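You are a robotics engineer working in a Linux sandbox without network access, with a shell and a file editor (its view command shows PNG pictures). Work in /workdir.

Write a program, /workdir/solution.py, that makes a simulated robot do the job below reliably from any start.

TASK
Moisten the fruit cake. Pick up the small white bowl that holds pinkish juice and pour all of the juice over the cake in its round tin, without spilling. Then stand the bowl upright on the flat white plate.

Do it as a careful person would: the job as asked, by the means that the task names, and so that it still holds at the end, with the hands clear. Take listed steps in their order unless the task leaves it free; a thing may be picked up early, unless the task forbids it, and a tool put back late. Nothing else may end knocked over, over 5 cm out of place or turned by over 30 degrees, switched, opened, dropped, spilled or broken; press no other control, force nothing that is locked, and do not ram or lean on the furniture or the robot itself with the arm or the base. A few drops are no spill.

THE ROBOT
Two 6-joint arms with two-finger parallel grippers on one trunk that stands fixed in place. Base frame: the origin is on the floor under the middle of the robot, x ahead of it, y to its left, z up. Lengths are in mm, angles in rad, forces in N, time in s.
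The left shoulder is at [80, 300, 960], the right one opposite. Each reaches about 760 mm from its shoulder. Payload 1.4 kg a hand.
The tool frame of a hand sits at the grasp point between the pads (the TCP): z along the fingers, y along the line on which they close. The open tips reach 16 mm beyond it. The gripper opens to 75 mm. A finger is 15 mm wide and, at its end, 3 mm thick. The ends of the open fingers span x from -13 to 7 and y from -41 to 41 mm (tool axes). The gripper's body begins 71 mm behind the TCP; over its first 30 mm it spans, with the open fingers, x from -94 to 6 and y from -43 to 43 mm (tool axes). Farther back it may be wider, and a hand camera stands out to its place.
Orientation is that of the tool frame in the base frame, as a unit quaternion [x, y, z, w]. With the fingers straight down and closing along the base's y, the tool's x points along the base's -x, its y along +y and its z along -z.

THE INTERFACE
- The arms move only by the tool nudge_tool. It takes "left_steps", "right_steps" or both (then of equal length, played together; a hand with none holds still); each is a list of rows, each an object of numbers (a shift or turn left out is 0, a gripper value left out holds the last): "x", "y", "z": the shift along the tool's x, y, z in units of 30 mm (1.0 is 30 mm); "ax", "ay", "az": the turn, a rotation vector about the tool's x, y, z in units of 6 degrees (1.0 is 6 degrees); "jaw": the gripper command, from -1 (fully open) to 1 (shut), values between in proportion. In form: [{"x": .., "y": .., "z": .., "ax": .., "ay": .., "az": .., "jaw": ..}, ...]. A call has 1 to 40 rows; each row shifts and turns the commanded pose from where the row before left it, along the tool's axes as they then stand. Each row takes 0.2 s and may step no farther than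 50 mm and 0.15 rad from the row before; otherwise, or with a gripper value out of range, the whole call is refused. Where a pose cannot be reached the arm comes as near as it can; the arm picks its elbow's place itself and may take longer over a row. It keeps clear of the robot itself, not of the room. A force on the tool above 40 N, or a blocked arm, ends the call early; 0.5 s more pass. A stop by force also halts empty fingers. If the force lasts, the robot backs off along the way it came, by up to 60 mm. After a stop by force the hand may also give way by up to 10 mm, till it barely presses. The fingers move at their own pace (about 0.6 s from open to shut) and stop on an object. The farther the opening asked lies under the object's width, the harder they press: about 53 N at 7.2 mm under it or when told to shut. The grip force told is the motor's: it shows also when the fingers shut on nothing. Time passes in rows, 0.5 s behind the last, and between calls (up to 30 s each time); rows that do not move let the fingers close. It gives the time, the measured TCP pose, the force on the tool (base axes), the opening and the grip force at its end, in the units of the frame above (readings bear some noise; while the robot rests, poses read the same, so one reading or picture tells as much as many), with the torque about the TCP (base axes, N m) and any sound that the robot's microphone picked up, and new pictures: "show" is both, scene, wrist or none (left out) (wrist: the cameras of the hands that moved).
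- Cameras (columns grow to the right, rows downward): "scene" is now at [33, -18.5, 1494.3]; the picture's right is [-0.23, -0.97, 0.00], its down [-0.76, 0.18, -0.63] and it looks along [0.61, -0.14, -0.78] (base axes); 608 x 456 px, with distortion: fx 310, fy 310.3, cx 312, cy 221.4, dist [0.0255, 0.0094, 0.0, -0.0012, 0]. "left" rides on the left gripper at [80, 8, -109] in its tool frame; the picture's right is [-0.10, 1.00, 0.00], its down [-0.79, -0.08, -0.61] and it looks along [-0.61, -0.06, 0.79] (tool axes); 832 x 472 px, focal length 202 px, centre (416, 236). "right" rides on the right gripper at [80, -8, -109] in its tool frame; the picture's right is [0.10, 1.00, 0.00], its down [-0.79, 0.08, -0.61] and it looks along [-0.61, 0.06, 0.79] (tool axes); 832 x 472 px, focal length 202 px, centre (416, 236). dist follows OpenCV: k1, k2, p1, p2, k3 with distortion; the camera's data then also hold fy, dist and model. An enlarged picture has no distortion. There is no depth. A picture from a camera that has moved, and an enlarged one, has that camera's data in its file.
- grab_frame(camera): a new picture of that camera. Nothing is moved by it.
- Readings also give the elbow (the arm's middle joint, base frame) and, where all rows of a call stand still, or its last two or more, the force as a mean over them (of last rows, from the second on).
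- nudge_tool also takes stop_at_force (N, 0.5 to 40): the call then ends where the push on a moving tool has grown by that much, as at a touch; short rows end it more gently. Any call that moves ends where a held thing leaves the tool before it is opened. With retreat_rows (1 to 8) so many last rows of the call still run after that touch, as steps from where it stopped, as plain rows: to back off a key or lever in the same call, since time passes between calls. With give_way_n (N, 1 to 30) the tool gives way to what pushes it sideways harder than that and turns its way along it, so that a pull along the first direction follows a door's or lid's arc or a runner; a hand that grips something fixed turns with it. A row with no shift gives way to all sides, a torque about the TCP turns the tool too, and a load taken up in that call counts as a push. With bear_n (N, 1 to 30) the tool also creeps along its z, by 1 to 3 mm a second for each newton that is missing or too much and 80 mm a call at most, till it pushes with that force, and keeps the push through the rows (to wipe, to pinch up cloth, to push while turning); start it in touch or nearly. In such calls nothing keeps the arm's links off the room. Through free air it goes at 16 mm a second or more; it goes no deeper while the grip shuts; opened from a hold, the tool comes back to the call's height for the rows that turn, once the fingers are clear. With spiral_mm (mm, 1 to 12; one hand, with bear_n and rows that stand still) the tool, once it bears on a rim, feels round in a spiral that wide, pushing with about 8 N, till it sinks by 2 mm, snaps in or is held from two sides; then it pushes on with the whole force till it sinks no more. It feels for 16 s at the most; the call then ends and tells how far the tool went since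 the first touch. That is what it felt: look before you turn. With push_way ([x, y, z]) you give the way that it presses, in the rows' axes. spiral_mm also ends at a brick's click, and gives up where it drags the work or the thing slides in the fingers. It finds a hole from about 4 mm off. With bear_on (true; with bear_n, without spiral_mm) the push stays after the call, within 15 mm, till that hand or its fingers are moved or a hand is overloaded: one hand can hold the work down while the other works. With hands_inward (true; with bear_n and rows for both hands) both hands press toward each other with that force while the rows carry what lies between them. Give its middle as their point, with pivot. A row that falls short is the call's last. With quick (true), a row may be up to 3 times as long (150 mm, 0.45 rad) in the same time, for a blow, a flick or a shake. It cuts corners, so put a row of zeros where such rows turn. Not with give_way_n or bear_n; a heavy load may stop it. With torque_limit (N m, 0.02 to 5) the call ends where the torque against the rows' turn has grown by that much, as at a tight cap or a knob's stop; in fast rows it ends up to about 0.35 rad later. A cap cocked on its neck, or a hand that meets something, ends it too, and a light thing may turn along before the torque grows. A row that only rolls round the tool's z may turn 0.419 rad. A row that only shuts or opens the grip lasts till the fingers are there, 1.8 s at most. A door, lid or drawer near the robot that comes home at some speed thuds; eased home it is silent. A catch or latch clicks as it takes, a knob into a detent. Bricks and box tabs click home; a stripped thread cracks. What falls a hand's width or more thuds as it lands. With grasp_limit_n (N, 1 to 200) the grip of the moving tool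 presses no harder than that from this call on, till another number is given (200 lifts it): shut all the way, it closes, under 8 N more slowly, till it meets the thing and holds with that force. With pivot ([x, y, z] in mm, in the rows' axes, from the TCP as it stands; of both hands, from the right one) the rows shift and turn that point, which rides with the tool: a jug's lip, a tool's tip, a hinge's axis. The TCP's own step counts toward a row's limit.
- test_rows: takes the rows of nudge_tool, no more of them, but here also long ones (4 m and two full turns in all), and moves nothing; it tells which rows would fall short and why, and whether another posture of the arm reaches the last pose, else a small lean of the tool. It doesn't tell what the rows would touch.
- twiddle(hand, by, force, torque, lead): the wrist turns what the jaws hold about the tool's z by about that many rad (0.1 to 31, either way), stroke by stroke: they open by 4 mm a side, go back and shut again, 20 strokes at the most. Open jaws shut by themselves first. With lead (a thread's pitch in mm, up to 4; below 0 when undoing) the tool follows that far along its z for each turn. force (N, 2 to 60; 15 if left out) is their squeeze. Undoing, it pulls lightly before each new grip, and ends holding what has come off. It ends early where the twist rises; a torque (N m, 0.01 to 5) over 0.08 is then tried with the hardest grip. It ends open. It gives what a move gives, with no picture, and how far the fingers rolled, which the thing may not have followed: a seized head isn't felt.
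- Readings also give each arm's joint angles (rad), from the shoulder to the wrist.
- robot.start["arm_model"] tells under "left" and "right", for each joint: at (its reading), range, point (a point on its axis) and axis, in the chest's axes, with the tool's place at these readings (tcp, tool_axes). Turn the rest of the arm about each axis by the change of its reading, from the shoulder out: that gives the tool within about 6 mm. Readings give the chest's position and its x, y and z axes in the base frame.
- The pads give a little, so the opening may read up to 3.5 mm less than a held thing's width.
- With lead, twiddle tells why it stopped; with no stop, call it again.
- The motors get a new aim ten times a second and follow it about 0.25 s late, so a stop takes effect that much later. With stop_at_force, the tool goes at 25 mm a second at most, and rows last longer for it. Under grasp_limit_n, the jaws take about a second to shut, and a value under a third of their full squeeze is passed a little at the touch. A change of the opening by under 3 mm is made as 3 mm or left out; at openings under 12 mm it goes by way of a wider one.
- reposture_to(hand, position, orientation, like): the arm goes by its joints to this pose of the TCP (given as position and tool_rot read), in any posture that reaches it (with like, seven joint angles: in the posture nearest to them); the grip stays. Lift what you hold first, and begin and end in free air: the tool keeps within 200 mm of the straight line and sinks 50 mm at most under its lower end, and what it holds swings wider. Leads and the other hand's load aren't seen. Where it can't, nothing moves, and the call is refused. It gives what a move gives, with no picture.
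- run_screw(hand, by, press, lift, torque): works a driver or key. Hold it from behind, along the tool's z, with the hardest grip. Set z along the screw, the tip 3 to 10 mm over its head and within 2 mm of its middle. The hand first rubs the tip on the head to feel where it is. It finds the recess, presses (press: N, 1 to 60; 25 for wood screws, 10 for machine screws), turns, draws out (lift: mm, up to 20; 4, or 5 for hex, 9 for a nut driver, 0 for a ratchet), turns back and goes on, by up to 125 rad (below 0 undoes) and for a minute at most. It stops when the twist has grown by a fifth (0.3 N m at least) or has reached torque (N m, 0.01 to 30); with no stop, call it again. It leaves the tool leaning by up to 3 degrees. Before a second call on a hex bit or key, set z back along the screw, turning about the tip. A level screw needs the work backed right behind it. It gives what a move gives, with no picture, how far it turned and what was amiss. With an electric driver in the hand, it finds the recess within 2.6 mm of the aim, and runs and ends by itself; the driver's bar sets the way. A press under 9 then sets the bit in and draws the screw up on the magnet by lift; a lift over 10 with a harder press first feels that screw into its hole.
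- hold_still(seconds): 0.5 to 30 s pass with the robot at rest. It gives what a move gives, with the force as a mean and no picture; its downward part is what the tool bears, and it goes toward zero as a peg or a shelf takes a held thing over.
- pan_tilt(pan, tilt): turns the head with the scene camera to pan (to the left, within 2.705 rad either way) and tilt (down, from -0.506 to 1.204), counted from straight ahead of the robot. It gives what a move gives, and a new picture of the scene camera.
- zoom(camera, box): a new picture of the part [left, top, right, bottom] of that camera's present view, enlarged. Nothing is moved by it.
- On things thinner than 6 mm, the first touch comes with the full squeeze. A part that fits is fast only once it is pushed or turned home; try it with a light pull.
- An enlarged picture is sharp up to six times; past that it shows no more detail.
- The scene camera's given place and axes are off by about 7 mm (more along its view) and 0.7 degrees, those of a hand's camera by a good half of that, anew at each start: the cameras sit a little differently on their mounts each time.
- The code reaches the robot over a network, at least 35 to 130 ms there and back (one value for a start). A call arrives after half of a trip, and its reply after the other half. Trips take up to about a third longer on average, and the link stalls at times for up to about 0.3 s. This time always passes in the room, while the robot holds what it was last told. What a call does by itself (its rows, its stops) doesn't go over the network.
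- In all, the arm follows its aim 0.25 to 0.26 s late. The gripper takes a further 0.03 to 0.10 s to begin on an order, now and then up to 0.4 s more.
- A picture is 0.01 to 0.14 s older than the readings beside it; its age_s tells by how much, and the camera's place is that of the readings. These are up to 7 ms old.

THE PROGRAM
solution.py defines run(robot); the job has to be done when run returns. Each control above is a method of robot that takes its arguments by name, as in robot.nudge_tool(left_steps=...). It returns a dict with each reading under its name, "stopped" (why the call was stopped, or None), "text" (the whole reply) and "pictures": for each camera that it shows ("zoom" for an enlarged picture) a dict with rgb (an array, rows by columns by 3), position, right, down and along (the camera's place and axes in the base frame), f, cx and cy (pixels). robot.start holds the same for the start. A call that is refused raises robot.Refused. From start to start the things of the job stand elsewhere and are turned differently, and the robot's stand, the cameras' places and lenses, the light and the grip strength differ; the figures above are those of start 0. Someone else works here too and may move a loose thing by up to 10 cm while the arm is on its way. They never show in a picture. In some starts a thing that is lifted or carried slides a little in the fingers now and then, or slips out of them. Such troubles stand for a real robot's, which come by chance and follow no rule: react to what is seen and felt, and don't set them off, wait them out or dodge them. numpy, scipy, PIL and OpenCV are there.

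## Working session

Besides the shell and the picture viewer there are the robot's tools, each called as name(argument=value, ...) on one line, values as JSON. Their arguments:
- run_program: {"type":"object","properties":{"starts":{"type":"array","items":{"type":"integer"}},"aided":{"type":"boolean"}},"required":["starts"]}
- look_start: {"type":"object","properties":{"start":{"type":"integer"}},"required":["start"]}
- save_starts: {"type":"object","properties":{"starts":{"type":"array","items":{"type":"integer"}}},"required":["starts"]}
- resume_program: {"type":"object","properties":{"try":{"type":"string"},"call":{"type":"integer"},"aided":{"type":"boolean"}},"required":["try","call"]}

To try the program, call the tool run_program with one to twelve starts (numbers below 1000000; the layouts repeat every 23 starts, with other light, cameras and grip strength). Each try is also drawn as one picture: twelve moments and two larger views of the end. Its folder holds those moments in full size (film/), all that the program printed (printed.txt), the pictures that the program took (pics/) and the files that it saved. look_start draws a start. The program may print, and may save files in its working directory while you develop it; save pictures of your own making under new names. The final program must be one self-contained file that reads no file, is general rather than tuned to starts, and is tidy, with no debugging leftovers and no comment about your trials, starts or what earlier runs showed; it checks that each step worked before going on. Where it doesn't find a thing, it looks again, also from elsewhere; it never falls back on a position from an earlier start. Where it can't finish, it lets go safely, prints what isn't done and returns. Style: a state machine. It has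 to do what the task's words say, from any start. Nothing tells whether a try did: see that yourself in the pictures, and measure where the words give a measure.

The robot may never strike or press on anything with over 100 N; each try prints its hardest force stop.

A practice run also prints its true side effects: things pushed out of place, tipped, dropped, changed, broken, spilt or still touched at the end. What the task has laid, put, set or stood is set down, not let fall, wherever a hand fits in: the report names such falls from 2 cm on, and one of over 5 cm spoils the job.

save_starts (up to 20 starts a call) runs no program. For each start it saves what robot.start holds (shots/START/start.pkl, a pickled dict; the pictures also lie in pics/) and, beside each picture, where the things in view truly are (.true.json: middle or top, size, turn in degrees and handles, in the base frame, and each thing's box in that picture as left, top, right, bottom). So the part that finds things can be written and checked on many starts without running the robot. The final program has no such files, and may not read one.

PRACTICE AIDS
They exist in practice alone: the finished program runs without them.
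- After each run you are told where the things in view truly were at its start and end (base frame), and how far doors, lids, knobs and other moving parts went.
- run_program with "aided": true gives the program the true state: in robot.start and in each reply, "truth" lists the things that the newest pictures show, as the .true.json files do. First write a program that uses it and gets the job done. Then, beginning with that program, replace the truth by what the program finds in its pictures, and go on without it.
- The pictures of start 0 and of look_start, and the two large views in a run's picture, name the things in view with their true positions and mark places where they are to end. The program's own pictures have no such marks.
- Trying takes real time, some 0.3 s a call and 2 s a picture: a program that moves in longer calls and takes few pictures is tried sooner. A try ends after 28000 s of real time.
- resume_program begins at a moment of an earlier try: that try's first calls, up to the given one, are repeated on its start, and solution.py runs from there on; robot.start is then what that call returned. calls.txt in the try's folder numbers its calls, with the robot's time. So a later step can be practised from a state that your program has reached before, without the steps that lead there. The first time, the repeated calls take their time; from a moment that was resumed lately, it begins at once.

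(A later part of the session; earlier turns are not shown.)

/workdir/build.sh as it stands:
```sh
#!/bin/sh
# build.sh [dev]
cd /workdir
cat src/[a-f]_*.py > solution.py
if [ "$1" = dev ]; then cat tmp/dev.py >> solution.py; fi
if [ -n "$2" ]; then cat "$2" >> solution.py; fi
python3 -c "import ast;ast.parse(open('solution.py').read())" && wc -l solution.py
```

```bash
cd /workdir; cat src/f_job.py; cat tmp/dev.py; cat tmp/lg.sh
```

```text
# ---------------------------------------------------------------- the job

HEAD_POSES = ((0.0, 0.85), (0.35, 0.8), (-0.35, 0.8), (0.0, 1.05))
STEPS_BACK = ((0.0, 70.0), (50.0, 110.0), (100.0, 150.0))
LEAST_WIDTH, BEAD_WIDTH, MOST_WIDTH = 1.5, 2.0, 16.0
SOME_JUICE = 0.04
MOST_VISITS, MOST_TROUBLES = 10, 3


class Job:
    """The state machine. A state is a method that gives the next state, or None at the end."""

    def __init__(self, robot):
        self.robot = robot
        self.arms = [Arm(robot, "left", 1.0), Arm(robot, "right", -1.0)]
        self.layout = self.plan = self.pouring = self.rest = None
        self.held = None  # the tool in the bowl's frame, while the bowl is in the hand
        self.first_width = None  # the opening of the fresh grip
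        self.left_at = None  # where the bowl's rim was when it last left the hand
        self.poured = self.placed = self.stood_still = self.quitting = False
        self.visits, self.troubles = Counter(), Counter()

    def run(self):
        state = self.survey
        while state:
            self.visits[state] += 1
            if self.visits[state] > MOST_VISITS or self.troubles[state] >= MOST_TROUBLES:
                state = self.give_up
            try:
                state = state()
            except (Trouble, self.robot.Refused) as trouble:
                print(f"Trouble in {state.__name__}: {trouble}")
                self.troubles[state] += 1
                state = self.recover
        if not self.poured:
            print("Not done: the juice has not been poured over the cake.")
        if not self.placed:
            print("Not done: the bowl does not stand upright on the plate.")
        if self.poured and self.placed:
            print("Done: the juice is on the cake and the bowl stands on the plate.")

    # ---- states

    def survey(self):
        """Park the arms, find the things and see what is left to do."""
        for arm in self.arms:
            arm.take_posture(PARKED)
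            arm.gauge_camera()
        if self.quitting:
            return None
        former = self.layout
        self.layout, juice = self.find_things()
        self.stood_still = former is not None and apart(former.bowl, self.layout.bowl) < 10.0
        self.poured = self.poured and not juice
        self.placed = (tilt_of(self.layout.axis) < rad(8)
                       and apart(self.layout.bowl, self.layout.plate) < WELL_RADIUS - 22.0)
        return None if self.poured and self.placed else self.approach

    def approach(self):
        """Choose hand and grip, and find the bowl from above with that hand's camera."""
        former_shift = self.shift
        self.plan = self.choose_plan(self.arms, None, 40.0)
        self.layout = self.layout.moved(self.shift - former_shift)
        height = 105.0 + 30.0 * self.troubles[self.approach]
        self.arm.follow(self.plan.overlook(self.layout, height), BRISK, self.plan.opening)
        self.sight_bowl(70.0, 48.0, 0.1)
        self.plan = self.choose_plan([self.arm], self.plan, 12.0)
        return self.aim

    def aim(self):
        """Hover over the bowl's wall, turned to take it, and find the bowl once more."""
        former = self.plan
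        self.arm.go(former.tool(self.layout, [100.0, 80.0]), CAREFUL, 7.0, former.opening)
        self.sight_bowl(24.0, 18.0, 0.05)
        self.plan = self.choose_plan([self.arm], former, 12.0)
        change = inv(former.tool(self.layout)) @ self.plan.tool(self.layout)
        return self.take if norm(rotation_vector(change)) < rad(12) else self.aim

    def take(self):
        """Come down over the bowl's wall and pinch it: softly, so that nothing slops, then hard."""
        arm, plan = self.arm, self.plan
        way = plan.tool(self.layout, np.linspace(70.0, 0.0, 8))
        if arm.go(way, GENTLE, 2.0, plan.opening) > 14.0:
            raise Trouble("the hand did not get to the bowl's wall")
        for squeeze in (5.0, 60.0):
            arm.set_jaws(0.0, grasp_limit_n=squeeze)
        self.placed, self.held, self.first_width = False, plan.grip, arm.opening
        self.check_hold()
        return self.lift

    def lift(self):
        """Raise the bowl to where it passes over everything."""
        bowls = climb(self.arm, self.held, self.bowl, self.layout)
        self.arm.bias[1:4] = -LIFTING_LAG
        self.arm.go(bowls[:4] @ self.held, CREEP, 12.0)
        self.check_hold()
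        self.arm.go(bowls[min(4, len(bowls) - 1):] @ self.held, CAREFUL, 6.0)
        self.check_hold()
        if self.bowl[2, 3] < CARRY_HEIGHT - 25.0:
            raise Trouble("the bowl did not come up")
        if self.quitting:
            return self.carry_to_counter
        if self.poured:
            return self.carry_to_plate
        return self.carry_to_cake if self.plan.pours else self.carry_to_counter

    def carry_to_cake(self):
        """Bring the bowl over the cake, and make sure that the tin is still under it."""
        cost, self.pouring = best_pour(self.arm, self.held, self.layout)
        if cost >= BARRED:
            return self.carry_to_counter
        self.carry(pour_bowls(*self.pouring, 0.0))
        if still_there(self.look_past_bowl(), self.layout.tin, UP, TIN_RIM, 0.45):
            return self.pour
        return self.seek_tin

    def seek_tin(self):
        """Take the bowl out of the way and find the tin anew."""
        former = self.layout.tin
        for up, back in STEPS_BACK[1:]:
            self.step_back(self.bowl, up, back)
            for view in (self.scene(*HEAD_POSES[0]), self.look_past_bowl()):
                ring = find_tin(view, former + disc(130.0, 13.0), 0.0, 0.03)
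                if ring:
                    self.layout.tin = view.at_height(ring.middle, TIN_TOP)
                    return self.carry_to_cake if apart(self.layout.tin, former) > 15.0 else self.pour
        raise Trouble("the tin could not be found")

    def pour(self):
        """Tip the bowl slowly past the vertical, let it drain and right it."""
        bowls = pour_bowls(*self.pouring, np.linspace(0.0, POUR_TILT, 21))
        self.carry(bowls[0])
        self.arm.follow(bowls @ self.held, GENTLE)
        self.robot.hold_still(seconds=2.5)
        self.check_hold()
        self.poured = tilt_of(self.bowl[:3, 2]) > rad(80)
        self.arm.go(bowls[::-1] @ self.held, 1.5 * CAREFUL, 8.0)
        self.check_hold()
        return self.inspect if self.poured else self.carry_to_cake

    def inspect(self):
        """Show the bowl to the head's camera, and pour again if juice is left."""
        scene = self.scene(*HEAD_POSES[0])
        showing = best_showing(self.arm, self.held, self.bowl, self.layout, scene.position)
        if showing is None or self.visits[self.inspect] > 2:
            return self.carry_to_plate
        self.carry(showing)
        close = self.zoom(scene, self.bowl[:3, 3], 100.0)
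        ring = seek_ring(close, self.bowl[:3, 3], BOWL_RIM, 36.0, 0.0, 0.08, self.bowl[:3, 2])
        self.poured = ring.support < 0.5 or juice_share(close, ring) < SOME_JUICE
        return self.carry_to_plate if self.poured else self.carry_to_cake

    def carry_to_plate(self):
        """Bring the bowl over the plate, and find the plate with the hand's camera."""
        cost, self.rest = best_on_plate(self.arm, self.held, self.layout)
        if cost >= BARRED:
            return self.carry_to_counter
        above = climb(self.arm, self.held, self.rest, self.layout)[-1]
        for up, back in STEPS_BACK:
            self.step_back(above, up, back)
            ring = seek_ring(self.look_past_bowl(), self.layout.plate, PLATE_RIM, 120.0, 6.0, 0.03)
            middle = self.arm.learn_from(ring, PLATE_TOP) if ring.support > 0.8 else None
            if middle is not None:
                self.layout.plate = middle
                cost, self.rest = best_on_plate(self.arm, self.held, self.layout)
                return self.set_down if cost < BARRED else self.carry_to_counter
        raise Trouble("the plate could not be found")

    def carry_to_counter(self):
        """Choose a bare spot of the counter to stand the bowl on."""
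        spot = relay_spot(self.layout)
        cost, self.rest = best_standing(self.arm, self.held, spot, self.layout)
        if cost >= BARRED and self.layout.bowl_on_counter:
            self.rest = self.layout.bowls(self.plan.yaw)
        return self.set_down

    def set_down(self):
        """Lower the bowl until it is felt to stand."""
        arm, layout = self.arm, self.layout
        way = climb(arm, self.held, self.rest, layout)[::-1]
        self.carry(way[0])
        arm.go(way[:-5] @ self.held, CAREFUL, 4.0)
        if (apart(self.rest[:3, 3], layout.plate) < WELL_RADIUS and not self.troubles[self.set_down]
                and not still_there(self.look_past_bowl(), layout.plate, UP, PLATE_RIM, 0.5)):
            raise Trouble("the plate is not under the bowl")
        self.check_hold()
        arm.go(way[-5:-2] @ self.held, GENTLE, 3.0)
        self.check_hold()
        heights = []
        for above in np.arange(12.0, -50.0, -4.0):
            arm.follow(shifted(self.rest, above * UP) @ self.held, CREEP)
            heights.append(self.bowl[2, 3] - self.rest[2, 3])
            steps = 3 if heights[-1] < 7.0 else 8
            if len(heights) > steps and heights[-1 - steps] - heights[-1] < 1.1 * steps:
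                return self.let_go
        raise Trouble("the bowl met nothing to stand on")

    def let_go(self):
        """Open the hand and draw it up, clear of the bowl's wall."""
        if self.held is not None:
            self.left_at, self.held = self.bowl[:3, 3], None
        self.arm.set_jaws(max(self.arm.opening, GRIP_OPENING))
        if self.arm.opening < GRIP_OPENING - 10.0:
            raise Trouble("the hand did not open")
        heights = np.linspace(10.0, 70.0, 7)
        self.arm.follow(drawn_back(self.arm.tool, heights, 0.3 * heights), GENTLE)
        return self.survey

    def recover(self):
        """Go on from a safe state after a step has failed."""
        if self.held is not None:
            return self.lift if self.holds_wall() else self.let_go
        near_bowl = self.plan and norm(self.arm.tool[:3, 3] - self.layout.bowl) < 90.0
        return self.let_go if near_bowl else self.survey

    def give_up(self):
        """Stand the bowl down, let go and park; where even that fails, stop."""
        if self.quitting:
            return None
        self.quitting = True
        self.visits.clear()
        self.troubles.clear()
        return self.recover

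    # ---- holding and carrying

    @property
    def arm(self):
        return self.plan.arm

    @property
    def shift(self):
        return self.arm.shift if self.plan else np.zeros(3)

    @property
    def bowl(self):
        return self.arm.tool @ inv(self.held)

    def choose_plan(self, arms, former, doubt):
        """The best plan; if need be, for a bowl that stands up to `doubt` nearer than it seems."""
        for nearer in np.linspace(0.0, doubt, 3):
            bowl = self.layout.bowl - nearer * unit(self.layout.bowl * LEVEL)
            plan = best_plan(arms, replace(self.layout, bowl=bowl), self.poured, former)
            if plan:
                return plan
        raise Trouble("the bowl is out of reach")

    def holds_wall(self):
        return LEAST_WIDTH < self.arm.opening < MOST_WIDTH

    def check_hold(self):
        """Make sure that the bowl is in the hand. The grip narrows as the curved wall slides out."""
        if not self.holds_wall():
            raise Trouble("the bowl's wall is not between the fingers")
        share = (self.first_width - self.arm.opening) / max(self.first_width - BEAD_WIDTH, 1.0)
        self.held = self.plan.slid(np.clip(share, 0.0, 1.0))

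    def carry(self, bowl):
        """Take the bowl to this pose, and make up for a slide on the way."""
        self.arm.follow(sweep(self.arm, self.bowl, bowl)[1:] @ self.held,
                        1.5 * CAREFUL if self.poured else CAREFUL)
        self.check_hold()
        self.arm.settle(bowl @ self.held, 7.0)

    def step_back(self, bowl, up, back):
        tool = drawn_back(bowl @ self.held, up, back)
        self.carry(reachable_near(self.arm, tool, self.layout, BOWL_WALL) @ inv(self.held))

    # ---- looking

    def scene(self, pan, tilt):
        picture = self.robot.pan_tilt(pan=pan, tilt=tilt)["pictures"]["scene"]
        return View(picture, "scene", pose(self.shift))

    def zoom(self, view, point, radius):
        """An enlarged view round a point, made to show rims."""
        reply = self.robot.zoom(camera=view.camera, box=view.box(point, radius))
        return View(reply["pictures"]["zoom"], view.camera, view.correction).ridges(point)

    def look_past_bowl(self):
        view = self.arm.look()
        view.ignore(carried(self.bowl, BOWL_POINTS))
        return view

    def overviews(self):
        """Views of the counter: with the head turned several ways, then from each hand."""
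        for pan, tilt in HEAD_POSES:
            yield self.scene(pan, tilt)
        for arm in self.arms:
            arm.take_posture(OVERLOOKING)
            try:
                yield arm.look()
            finally:
                arm.take_posture(PARKED)

    def find_things(self):
        """The layout, and whether the bowl holds juice."""
        tin = plate = bowl = None
        with closing(self.overviews()) as views:
            for view in views:
                ring = find_tin(view, work_area(TIN_TOP, 12.0), 0.0, 0.02) if tin is None else None
                tin = view.at_height(ring.middle, TIN_TOP) if ring else tin
                plate = find_plate(view) if plate is None else plate
                bowl = bowl or self.find_bowl(view, tin, plate)
                if bowl and tin is not None and plate is not None:
                    ring, juice = bowl
                    clutter = find_clutter(view, ring.middle, tin, plate)
                    return Layout(ring.middle, ring.normal, tin, plate, clutter), juice
        found = {"bowl": bowl, "tin": tin, "plate": plate}
        raise Trouble("not found: " + ", ".join(name for name in found if found[name] is None))

    def find_bowl(self, view, tin, plate):
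        """The bowl's rim and whether it holds juice, or None."""
        handled = self.left_at is not None
        for guess in [self.left_at] * handled + bowl_guesses(view, 3):
            close = self.zoom(view, guess, 100.0)
            ring = seek_ring(close, guess, BOWL_RIM, 36.0, 0.0, 0.03)
            juice = juice_share(close, ring) > SOME_JUICE
            middle = standing_rim(close, ring, tin, plate)
            if (ring.support > 0.7 and tilt_of(ring.normal) < rad(6) and (juice or handled)
                    and abs(ring.middle[2] - middle[2]) < 30.0 and white_wall(close, ring) > 0.6):
                return Ring(middle, UP, ring.support), juice
        return self.find_tilted_bowl(view) if handled and view.camera == "scene" else None

    def find_tilted_bowl(self, view):
        """As find_bowl. Two tilts look alike in one view, so the hand's view decides."""
        below = np.r_[self.left_at[:2], TIN_TOP]
        close = self.zoom(view, below, 180.0)
        rings = seek_tilted_rings(close, below, BOWL_RIM, 130.0, TIN_TOP + np.array([-24, 4, 32]))
        rings = [ring for ring in rings if white_wall(close, ring) > 0.5]
        if not rings:
            return None
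        self.arm.take_posture(OVERLOOKING, rings[0].middle)
        near = self.arm.look()
        pairs = [(ring, seek_ring(near, ring.middle, BOWL_RIM, 30.0, 18.0, 0.08, ring.normal))
                 for ring in rings]
        self.arm.take_posture(PARKED)
        ring, seen = max(pairs, key=lambda two: two[1].support - norm(two[0].normal - two[1].normal))
        return (seen, juice_share(close, ring) > SOME_JUICE) if seen.support > 0.6 else None

    def sight_bowl(self, search, rise, tilt):
        """Find the bowl with the hand's camera. On the counter, it also shows the arm's errors."""
        arm, layout = self.arm, self.layout
        ring = seek_ring(arm.look(), layout.bowl, BOWL_RIM, search, rise, tilt, layout.axis)
        middle = ring.middle if ring.support > (0.85 if layout.bowl_on_counter else 0.7) else None
        if middle is not None and layout.bowl_on_counter:
            middle = arm.learn_from(ring, layout.bowl[2])
        if middle is None or (apart(middle, layout.bowl) > 33.0 and not self.stood_still):
            raise Trouble("the bowl is not where it was seen")
        if layout.bowl_on_counter:
            arm.shift = arm.shift + middle - layout.bowl
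            self.layout = layout.moved(middle - layout.bowl)
        else:
            self.layout = replace(layout, bowl=middle, axis=ring.normal)


def run(robot):
    Job(robot).run()


# ======================================================= development logging only
import time as _time, functools as _ft, pickle as _pk
import builtins as _b
_log = open('log.txt', 'w')
def print(*a):
    _b.print(*a, file=_log, flush=True)
    if str(a[0]).startswith(('Trouble', 'Not done', 'Done')): _b.print(*a)
np.set_printoptions(precision=1, suppress=True, linewidth=220)
_S = {'n': 0, 'pics': 0, 'job': None, 'true': {}, 'views': []}
def _deg(T): return np.degrees(rotation_vector(T))
class _Proxy:
    def __init__(s, r): s._r = r; s.start = r.start; s.Refused = r.Refused; s._truth(r.start)
    def _truth(s, r):
        for t in r.get('truth', []) or []:
            p = np.array(t.get('centre', t.get('top')), float); old = _S['true'].get(t['name'])
            if t['name'] == 'small bowl':
                j = _S['job']; o = ''
                if j and j.held is not None: o = f"| est {carried(j.bowl, np.array([[0,0,-23.]]))[0]} tilt {np.degrees(tilt_of(j.bowl[:3,2])):.0f}"
                if old is None or norm(old - p) > .5 or o: print('        TRUE bowl', p, 'tilt', t.get('tilt'), o)
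            elif old is None:
                if t['name'] in ('cake tin', 'side plate'): print('        TRUE', t['name'], p)
            elif norm(old - p) > 2 and t['name'] in ('cake tin', 'side plate'): print('        TRUE MOVED', t['name'], old, '->', p)
            _S['true'][t['name']] = p
    def __getattr__(s, name):
        def call(**kw):
            r = getattr(s._r, name)(**kw); _S['n'] += 1; _S['last'] = r; _S['pics'] += len(r.get('pictures') or {})
            if 'time' in r:
                _S.setdefault('raw', []).append(dict(n=_S['n'], **{k: v for k, v in r.items() if k not in ('pictures', 'text')})); _pk.dump(_S['raw'], open('raw.pkl', 'wb'))
            if name != 'nudge_tool': print(f"    #{_S['n']} {name} {kw if name != 'reposture_to' else (np.array(kw['position']), np.array(r[kw['hand'] + '_position']), r['stopped'])} t={r.get('time')}")
            if name != 'nudge_tool': s._truth(r)
            return r
        return call
_send = Arm.send
def _logsend(self, commands, opening=None, **o):
    c0 = joints_for(self.origin, commands[-2] if len(commands) > 1 else self.command)[0]
    try: return _send(self, commands, opening, **o)
    finally:
        r = _S['last']; q = joints_for(self.origin, commands[-1])[0]; m, spare = joints_for(self.origin, self.reading)
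        print(f"    #{_S['n']} {self.name[0]} {len(commands):2d}r t={r['time']} at {self.tool[:3,3]} cmderr {(self.reading - commands[-1])[:3,3]} dq {np.degrees(m - q)} bias {np.degrees(self.bias)} spare {spare:.0f} w {self.opening} F {norm(r[self.name+'_ft_force']):.0f}", r['stopped'] or '', r.get('sound', ''))
        self.robot._truth(r)
        extra = [k for k in r if k not in self.robot.start and 'stop' not in k and 'joints allow' not in k and 'mean force' not in k]
        if extra: print('       extra', {k: r[k] for k in extra})
Arm.send = _logsend
def _wrap(name, fmt):
    f = globals()[name]
    def g(*a, **k):
        t = _time.process_time(); r = f(*a, **k)
        print(f"      {name}: {fmt(r, *a)} ({_time.process_time() - t:.1f}s)"); return r
    globals()[name] = g
def _keep(kind, view, **d):
    _S['views'].append(dict(kind=kind, n=_S['n'], camera=view.camera, correction=view.correction, pos=carried(inv(view.correction), view.position[None])[0], along=view.axes[2] @ view.correction[:3,:3], f=view.focal[0], k=_S['pics'], **d))
    _pk.dump(_S['views'], open('views.pkl', 'wb')); return ''
_wrap('seek_ring', lambda r, v, m, rim, *a: f"R{rim.radius:.0f} {r.middle} off {r.middle - m} tilt {np.degrees(r.normal[:2])} sup {r.support:.2f}" + _keep('ring', v, middle=r.middle, normal=r.normal, radius=rim.radius, guess=m, args=a, clear=np.packbits(v.clear > .5)))
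_wrap('mount_error', lambda r, v, T, o: f"{r}" + _keep('mount', v, tool=T, opening=o, found=r))
_wrap('find_plate', lambda r, *a: r)
_wrap('juice_share', lambda r, v, ring: f"{r:.3f} wall {white_wall(v, ring):.2f}")
def _still(r, v, m, n, rim, least):
    g = fit_ring(v, m, rim, (5.0, 0.015), max(4.0, 5.0 * v.scale(m)), n)
    return f"{r} R{rim.radius:.0f} off {g.middle - m} flat {v.at_height(g.middle, m[2]) - m} sup {g.support:.2f}" + _keep('still', v, middle=g.middle, normal=g.normal, radius=rim.radius, guess=m, clear=np.packbits(v.clear > .5))
_wrap('still_there', _still)
_wrap('seek_tilted_rings', lambda rs, v, *a: [f"{r.middle} n {np.degrees(r.normal[:2])} sup {r.support:.2f}" for r in rs])
_wrap('best_plan', lambda p, *a: p and f"{p.arm.name} finger {p.finger} lean {np.degrees(p.lean):.0f} skew {np.degrees(p.skew):.0f} yaw {np.degrees(p.yaw):.0f} pours {p.pours} cost {p.cost:.2f}")
_wrap('best_showing', lambda b, *a: None if b is None else f"{b[:3,3]} tilt {np.degrees(tilt_of(b[:3,2])):.0f}")
_learn = Arm.learn_from
def _loglearn(self, ring, height):
    r = _learn(self, ring, height); print('      twist', np.degrees(self.twist), round(self.rise,1), 'middle', r, '' if r is not None else 'REJECTED'); return r
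Arm.learn_from = _loglearn
def _state(name):
    f = getattr(Job, name)
    @_ft.wraps(f)
    def g(self):
        print('==', name); return f(self)
    setattr(Job, name, g)
for _n in 'survey approach aim take lift carry_to_cake seek_tin pour inspect carry_to_plate carry_to_counter set_down let_go recover give_up'.split(): _state(_n)
def run(robot):
    j = _S['job'] = Job(_Proxy(robot)); j.run()
#!/bin/sh
# lg.sh run [from] [to] : compact log
f=/workdir/runs/$1/log.txt; [ -f $f ] || f=/workdir/runs/$1/printed.txt
python3 - "$f" "${2:-0}" "${3:-9999}" <<'P'
import sys,re
n=0;out=[]
for l in open(sys.argv[1]):
    m=re.match(r'\s+#(\d+)',l)
    if m: n=int(m.group(1))
    if not int(sys.argv[2])<=n<=int(sys.argv[3]): continue
    l=re.sub(r' dq \[.*?\] bias \[.*?\]','',l.rstrip()); l=re.sub(r' cmderr \[.*?\]','',l); l=re.sub(r' \(\d+\.\ds\)','',l)
    l=re.sub(r'\s+',' ',l).replace('[ ','[').replace('. ',' ').replace('.]',']').replace('TRUE bowl','T')
    if l.startswith(' T [') and out: out[-1]+=' ||'+l
    else: out.append(l)
print('\n'.join(out))
P
```

```bash
cd /workdir; ./build.sh dev; ls runs | tail -30; sh tmp/lg.sh 020_start32 | cut -c1-200 | head -150
```

```text
1421 solution.py
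013_start21
013_start22
013_start9
014_start12
014_start19
014_start20
014_start4
015_start14
015_start15
015_start2
015_start37
016_start14
016_start18
016_start37
017_start14
017_start20
017_start37
018_start37
019_start37
019_start43
019_start60
019_start83
020_start106
020_start23
020_start24
020_start32
020_start35
020_start38
020_start43
020_start60
 T [668 53 925] tilt 0
 TRUE cake tin [620 -160 937]
 TRUE side plate [474 284 910]
== survey
 #1 l 16r t=3.8 at [253.7 301.4 1052.6] spare 132 w 75.0 F 2
 #2 l 14r t=7.2 at [268.9 563.2 1160.5] spare 185 w 75.0 F 4
 #3 l 1r t=7.9 at [268.8 563.2 1160.5] spare 185 w 75.0 F 4
 mount_error: [-0.7 -0.4 2.3]
 #4 r 16r t=11.8 at [254.9 -298.2 1052.4] spare 132 w 75.0 F 2
 #5 r 14r t=15.2 at [268.6 -562.2 1161.2] spare 186 w 75.0 F 1
 #6 r 1r t=16.0 at [267.8 -562.4 1161.3] spare 186 w 75.0 F 3
 mount_error: [2.2 1.9 -1.6]
 #7 pan_tilt {'pan': 0.0, 'tilt': 0.85} t=17.2
 seek_ring: R118 [624.9 -164.4 977 ] off [-31.1 11.6 2 ] tilt [-0.5 -0.1] sup 1.00
 find_plate: [487.5 286.2 920 ]
 #8 zoom {'camera': 'scene', 'box': [243, 138, 344, 214]} t=None
 seek_ring: R52 [675.3 48.2 952.7] off [1.8 -0.7 -2.4] tilt [0 -0.2] sup 1.00
 juice_share: 0.293 wall 1.00
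== approach
 best_plan: left finger 1 lean 50 skew 0 yaw 225 pours False cost 5.15
 #9 l 20r t=26.5 at [565.5 60.5 1045.6] spare 23 w 44.0 F 1
 #10 l 1r t=27.3 at [565.4 60.1 1045.4] spare 23 w 44.0 F 6
 seek_ring: R52 [670 49.7 956 ] off [-11.4 1.1 8.5] tilt [-1.1 -1.3] sup 1.00
 twist [-1.7 0.4 0 ] -6.9 middle [668.4 47.6 947.5]
 best_plan: left finger 1 lean 46 skew 0 yaw 220 pours False cost 5.14
== aim
 #11 l 8r t=32.2 at [598.4 35.4 1025 ] spare 32 w 44.0 F 4
 #12 l 4r t=33.6 at [600.6 35.1 1012.7] spare 33 w 44.0 F 12
 #13 l 1r t=34.4 at [600.7 35.1 1012.9] spare 33 w 44.0 F 7
 seek_ring: R52 [669.9 51.2 948.9] off [1.6 3.6 1.4] tilt [0.4 -0.2] sup 1.00
 twist [-1.7 -0.1 0 ] -8.7 middle [670.4 51 947.5]
 best_plan: left finger 1 lean 46 skew 0 yaw 220 pours False cost 5.14
== take
 #14 l 12r t=39.4 at [632.1 22.3 931.1] spare 31 w 44.0 F 8
 #15 l 2r t=40.3 at [637.3 19.4 934.4] spare 30 w 44.0 F 2
 #16 l 2r t=41.3 at [636.4 19.9 933.6] spare 30 w 44.0 F 0
 #17 l 2r t=42.2 at [635 20.8 932.5] spare 31 w 44.0 F 3
 #18 l 2r t=43.2 at [634.5 20.9 932.1] spare 31 w 44.0 F 3
 #19 l 6r t=47.4 at [633.9 22.1 932 ] spare 31 w 5.7 F 2 || T [667 52 925] tilt 2
 #20 l 6r t=49.1 at [633.9 22.3 932 ] spare 31 w 5.3 F 4 || T [667 53 925] tilt 2
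== lift
 #21 l 15r t=52.7 at [630.3 22 957.5] spare 24 w 5.3 F 4 || T [663 54 950] tilt 1 | est [666.1 51.9 946.4] tilt 1
 #22 l 9r t=55.0 at [598.7 43 1048.6] spare 18 w 5.3 F 9 || T [631 71 1042] tilt 2 | est [634.5 73 1037.7] tilt 0
== carry_to_counter
== set_down
 #23 l 15r t=58.6 at [504.3 51.6 1049.4] spare 90 w 5.3 F 7 || T [539 79 1043] tilt 2 | est [542.5 78.4 1038.3] tilt 1
 #24 l 8r t=60.8 at [503.9 51.5 1000 ] spare 123 w 5.3 F 2 || T [539 79 995] tilt 3 | est [542.1 78.3 989.1] tilt 1
 #25 l 6r t=62.5 at [503.8 51.5 992.6] spare 126 w 5.3 F 1 || T [539 79 987] tilt 3 | est [542.1 78.2 981.8] tilt 1
 #26 l 4r t=63.9 at [503.5 51.5 981.5] spare 126 w 5.3 F 4 || T [538 80 976] tilt 2 | est [541.7 78.4 970.4] tilt 0
 #27 l 2r t=64.9 at [502.9 50.7 981.6] spare 127 w 5.3 F 4 || T [538 79 976] tilt 1 | est [541.2 77.4 970.4] tilt 0
 #28 l 7r t=66.8 at [502.9 50.8 960.2] spare 140 w 5.3 F 1 || T [538 79 955] tilt 2 | est [541.3 77.4 949.2] tilt 0
 #29 l 2r t=67.8 at [503.2 51 955.6] spare 143 w 5.3 F 1 || T [538 79 950] tilt 2 | est [541.5 77.7 944.6] tilt 0
 #30 l 4r t=69.1 at [503.8 51.1 947.7] spare 146 w 5.3 F 1 || T [538 78 942] tilt 2 | est [542.1 77.8 936.6] tilt 0
 #31 l 2r t=70.1 at [503.2 51.3 944.8] spare 148 w 5.3 F 1 || T [538 79 940] tilt 2 | est [541.5 78 933.8] tilt 0
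 #32 l 2r t=71.1 at [502.9 51.5 940.4] spare 150 w 5.3 F 2 || T [538 79 935] tilt 2 | est [541.2 78.2 929.4] tilt 0
 #33 l 2r t=72.0 at [503.7 51.3 935.7] spare 152 w 5.3 F 2 || T [538 78 930] tilt 2 | est [542 78 924.7] tilt 0
 #34 l 2r t=73.0 at [504.2 51 932.4] spare 153 w 5.3 F 1 || T [539 78 927] tilt 2 | est [542.5 77.6 921.4] tilt 0
 #35 l 2r t=74.0 at [504.3 49.8 930.9] spare 155 w 5.3 F 4 || T [540 78 926] tilt 2 | est [542.7 76.4 920 ] tilt 1
 #36 l 2r t=74.9 at [504.9 49.2 930.6] spare 156 w 5.3 F 3 || T [540 77 926] tilt 3 | est [543.4 75.8 920 ] tilt 1
 #37 l 2r t=75.9 at [507.2 48.6 930.1] spare 157 w 5.3 F 3 || T [543 76 926] tilt 4 | est [545.7 75.2 919.7] tilt 2
== let_go
 #38 l 6r t=77.8 at [507.4 48.7 928.6] spare 157 w 44.2 F 3 || T [544 76 925] tilt 0
 #39 l 12r t=80.8 at [496.4 57.5 995.4] spare 141 w 44.2 F 3
== survey
 #40 l 8r t=83.0 at [469.8 73.9 1052.1] spare 125 w 44.2 F 3
 #41 l 18r t=87.1 at [267.8 564.1 1152.9] spare 185 w 75.0 F 6
 #42 pan_tilt {'pan': 0.0, 'tilt': 0.85} t=88.2
 seek_ring: R118 [614.1 -162.2 976.9] off [-29.9 1.8 1.9] tilt [-0.6 -0.1] sup 1.00
 find_plate: [476.5 288.6 920 ]
 #43 zoom {'camera': 'scene', 'box': [227, 171, 337, 254]} t=None
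 seek_ring: R52 [540.9 75.3 951.5] off [-4.2 -0.3 8.8] tilt [-0.2 -0.3] sup 1.00
 juice_share: 0.352 wall 1.00
== approach
 best_plan: right finger -1 lean 57 skew 0 yaw 150 pours True cost 2.67
 #44 r 23r t=97.4 at [462.7 63.3 1042.9] spare 38 w 44.0 F 8
 #45 r 1r t=98.2 at [462.7 63.4 1043 ] spare 38 w 44.0 F 7
 seek_ring: R52 [542.2 72.4 940.9] off [-13.5 -1.1 -6.6] tilt [4 -2.6] sup 1.00
 twist [-4.6 -1.2 0 ] 1.1 middle [549.2 67.9 947.5]
 best_plan: right finger -1 lean 57 skew 0 yaw 145 pours True cost 2.63
== aim
 #46 r 15r t=103.9 at [483.5 72.4 1026.6] spare 97 w 44.0 F 3
 #47 r 4r t=105.3 at [483.6 71.4 1013.8] spare 100 w 44.0 F 3
 #48 r 1r t=106.0 at [483.6 71.4 1013.8] spare 100 w 44.0 F 2
 seek_ring: R52 [549.9 70.6 945 ] off [0.8 2.6 -2.5] tilt [1.4 -0.3] sup 0.99
 twist [-5.7 -2.1 0 ] 2.0 middle [551.6 70.2 947.5]
 best_plan: right finger -1 lean 57 skew 0 yaw 145 pours True cost 3.41
== take
 #49 r 12r t=110.2 at [509.5 93.1 926.8] spare 99 w 44.0 F 6
 #50 r 4r t=111.5 at [514 97.7 935.2] spare 94 w 44.0 F 5
 #51 r 6r t=115.7 at [513.4 97.7 933.6] spare 93 w 7.7 F 4 || T [546 76 925] tilt 2
 #52 r 6r t=117.5 at [513 98 933.5] spare 93 w 7.3 F 2
== lift
 #53 r 16r t=121.3 at [513.3 98.4 961.6] spare 83 w 7.0 F 4 || T [546 77 951] tilt 1 | est [551 71.7 950.2] tilt 1
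 #54 r 9r t=123.6 at [513.4 98.5 1047.6] spare 46 w 7.0 F 5 || T [546 77 1038] tilt 2 | est [551.6 71.8 1034.9] tilt 2
== carry_to_cake
 #55 r 15r t=127.2 at [574.8 -79.3 1049.8] spare 79 w 7.0 F 9 || T [593 -114 1043] tilt 2 | est [598.5 -119.6 1037.6] tilt 1
 #56 r 1r t=128.0 at [574.8 -79.4 1049.5] spare 78 w 7.0 F 4 || T [593 -114 1043] tilt 2 | est [598.4 -119.7 1037.4] tilt 1
 still_there: True R118 off [-0.9 1.5 -0.1] flat [-1.2 1.5 0 ] sup 1.00
== pour
 #57 r 2r t=129.2 at [574 -80.2 1049.9] spare 80 w 7.0 F 7 || T [592 -115 1043] tilt 2 | est [597.6 -120.5 1037.4] tilt 2
 #58 r 32r t=136.2 at [605.8 -102 1102.1] spare 40 w 7.0 F 10 || T [605 -118 1060] tilt 49 | est [611.7 -120.7 1057.9] tilt 52
 #59 r 32r t=143.2 at [624.7 -173.8 1119.4] spare 109 w 7.0 F 6 || T [616 -151 1076] tilt 97 | est [625.5 -154.8 1075 ] tilt 99
 #60 hold_still {'seconds': 2.5} t=146.3 || T [616 -151 1076] tilt 97 | est [625.5 -154.8 1075 ] tilt 99
 #61 r 26r t=152.0 at [576.6 -82.2 1053 ] spare 78 w 7.0 F 8 || T [595 -119 1046] tilt 2 | est [600.2 -122.5 1040.5] tilt 2
 #62 r 4r t=153.4 at [574 -82 1048.5] spare 80 w 7.0 F 5 || T [593 -119 1042] tilt 2 | est [597.5 -122.5 1036.5] tilt 1
== inspect
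 #63 pan_tilt {'pan': 0.0, 'tilt': 0.85} t=154.5 || T [593 -119 1042] tilt 2 | est [597.5 -122.5 1036.5] tilt 1
 best_showing: [597.4 -167.8 1071.5] tilt 23
 #64 r 19r t=158.9 at [555.7 -169.3 1048.7] spare 112 w 7.0 F 6 || T [599 -166 1065] tilt 29 | est [603.3 -170 1056.6] tilt 24
 #65 zoom {'camera': 'scene', 'box': [326, 110, 449, 201]} t=None || T [599 -166 1065] tilt 29 | est [603.3 -170 1056.6] tilt 24
 seek_ring: R52 [586.3 -154.5 1070.6] off [-8 12.8 -7 ] tilt [-29.6 7.5] sup 0.22
== carry_to_plate
 #66 r 19r t=164.8 at [380.6 171.3 1054 ] spare 77 w 7.0 F 8 || T [423 178 1045] tilt 5 | est [427.7 171.3 1043.3] tilt 1
 #67 r 4r t=166.2 at [381.2 172.7 1048.5] spare 74 w 7.0 F 4 || T [423 179 1039] tilt 4 | est [428.1 172.6 1037.1] tilt 0
 #68 r 1r t=166.9 at [381.2 172.7 1048.5] spare 74 w 7.0 F 4 || T [423 179 1039] tilt 4 | est [428.1 172.6 1037.1] tilt 0
 seek_ring: R98 [480.5 275.4 920.2] off [-2.9 -7.7 0.2] tilt [0.2 0.4] sup 1.00
 twist [-5.7 -2.6 0 ] 0.6 middle [481 276.3 920 ]
== set_down
 #69 r 10r t=170.5 at [396.7 238 1046.8] spare 20 w 7.0 F 10 || T [439 245 1037] tilt 4 | est [443.7 238 1035.6] tilt 0
 #70 r 7r t=172.4 at [411.8 256.8 997.5] spare 19 w 7.0 F 3 || T [452 265 987] tilt 3 | est [458.7 256.6 986 ] tilt 0
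 #71 r 4r t=173.8 at [414.2 257.1 996.9] spare 19 w 7.0 F 2 || T [454 265 986] tilt 3 | est [461.1 257 985.5] tilt 0
 #72 r 2r t=174.8 at [416.1 256.5 990 ] spare 20 w 7.0 F 5 || T [456 264 979] tilt 3 | est [462.9 256.5 978.3] tilt 0
 #73 r 1r t=175.6 at [416.1 256.5 990 ] spare 20 w 7.0 F 1 || T [456 264 979] tilt 3 | est [462.9 256.5 978.3] tilt 0
 still_there: True R98 off [-1.3 -0.2 2.3] flat [0.7 5.5 0 ] sup 1.00
 #74 r 7r t=177.8 at [424.3 263.5 955.8] spare 20 w 7.0 F 8 || T [465 271 945] tilt 2 | est [471.1 263.2 943.8] tilt 1
 #75 r 4r t=179.1 at [426 266.2 958.5] spare 18 w 7.0 F 6 || T [467 274 947] tilt 3 | est [472.9 266.2 946.9] tilt 0
 #76 r 2r t=180.1 at [425.8 266.4 958.7] spare 18 w 7.0 F 5 || T [467 274 947] tilt 3 | est [472.7 266.4 947.1] tilt 0
 #77 r 2r t=181.0 at [425.1 266.5 959 ] spare 19 w 7.0 F 4 || T [467 274 947] tilt 3 | est [472 266.6 947.5] tilt 0
 #78 r 2r t=182.0 at [425.3 265.6 958.2] spare 18 w 7.0 F 4 || T [466 273 946] tilt 3 | est [472.2 265.5 946.6] tilt 0
 #79 r 9r t=184.4 at [429.3 270.4 961.1] spare 14 w 7.0 F 10 || T [470 278 950] tilt 4 | est [476.3 270.5 950 ] tilt 1
 #80 r 4r t=185.7 at [429.6 270.6 959.1] spare 14 w 7.0 F 1 || T [470 278 948] tilt 4 | est [476.6 270.8 947.9] tilt 0
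 #81 r 4r t=187.1 at [429.4 270.7 954.8] spare 15 w 7.0 F 2 || T [470 278 944] tilt 4 | est [476.4 270.9 943.6] tilt 0
 #82 r 4r t=188.4 at [429.2 270.7 949.6] spare 16 w 7.0 F 7 || T [470 278 939] tilt 3 | est [476.2 270.8 938.4] tilt 0
 #83 r 4r t=189.8 at [429.4 270.7 945.7] spare 18 w 7.0 F 9 || T [470 278 934] tilt 3 | est [476.4 270.8 934.5] tilt 0
 #84 r 2r t=190.8 at [429.8 271.3 942.9] spare 18 w 7.0 F 1 || T [471 279 932] tilt 4 | est [476.8 271.6 931.8] tilt 1
 #85 r 2r t=191.7 at [430.9 273.1 942.5] spare 19 w 7.0 F 6 || T [472 280 932] tilt 4 | est [478 273.5 931.8] tilt 1
 #86 r 2r t=192.7 at [432.2 274.2 942.4] spare 20 w 7.0 F 12 || T [473 282 933] tilt 5 | est [479.4 274.8 932.1] tilt 2
== let_go
 #87 r 6r t=194.7 at [432.8 275.1 941.7] spare 20 w 44.0 F 6 || T [476 283 931] tilt 0
 #88 r 12r t=197.6 at [429.2 259.7 1015.5] spare 13 w 44.0 F 9
== survey
 #89 r 7r t=199.6 at [416.9 244 1048 ] spare 13 w 44.0 F 11
 #90 r 29r t=206.0 at [269.1 -562.7 1166.4] spare 182 w 75.0 F 3
 #91 pan_tilt {'pan': 0.0, 'tilt': 0.85} t=207.0
 seek_ring: R118 [621 -167.8 976.8] off [-23 8.2 1.8] tilt [-0.6 -0.1] sup 1.00
 find_plate: [483.3 283 920 ]
 #92 zoom {'camera': 'scene', 'box': [127, 188, 247, 277]} t=None
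 seek_ring: R52 [483.6 280.1 956.6] off [4.8 6 1.5] tilt [0 -0.6] sup 1.00
 juice_share: 0.000 wall 1.00
Done: the juice is on the cake and the bowl stands on the plate.
```

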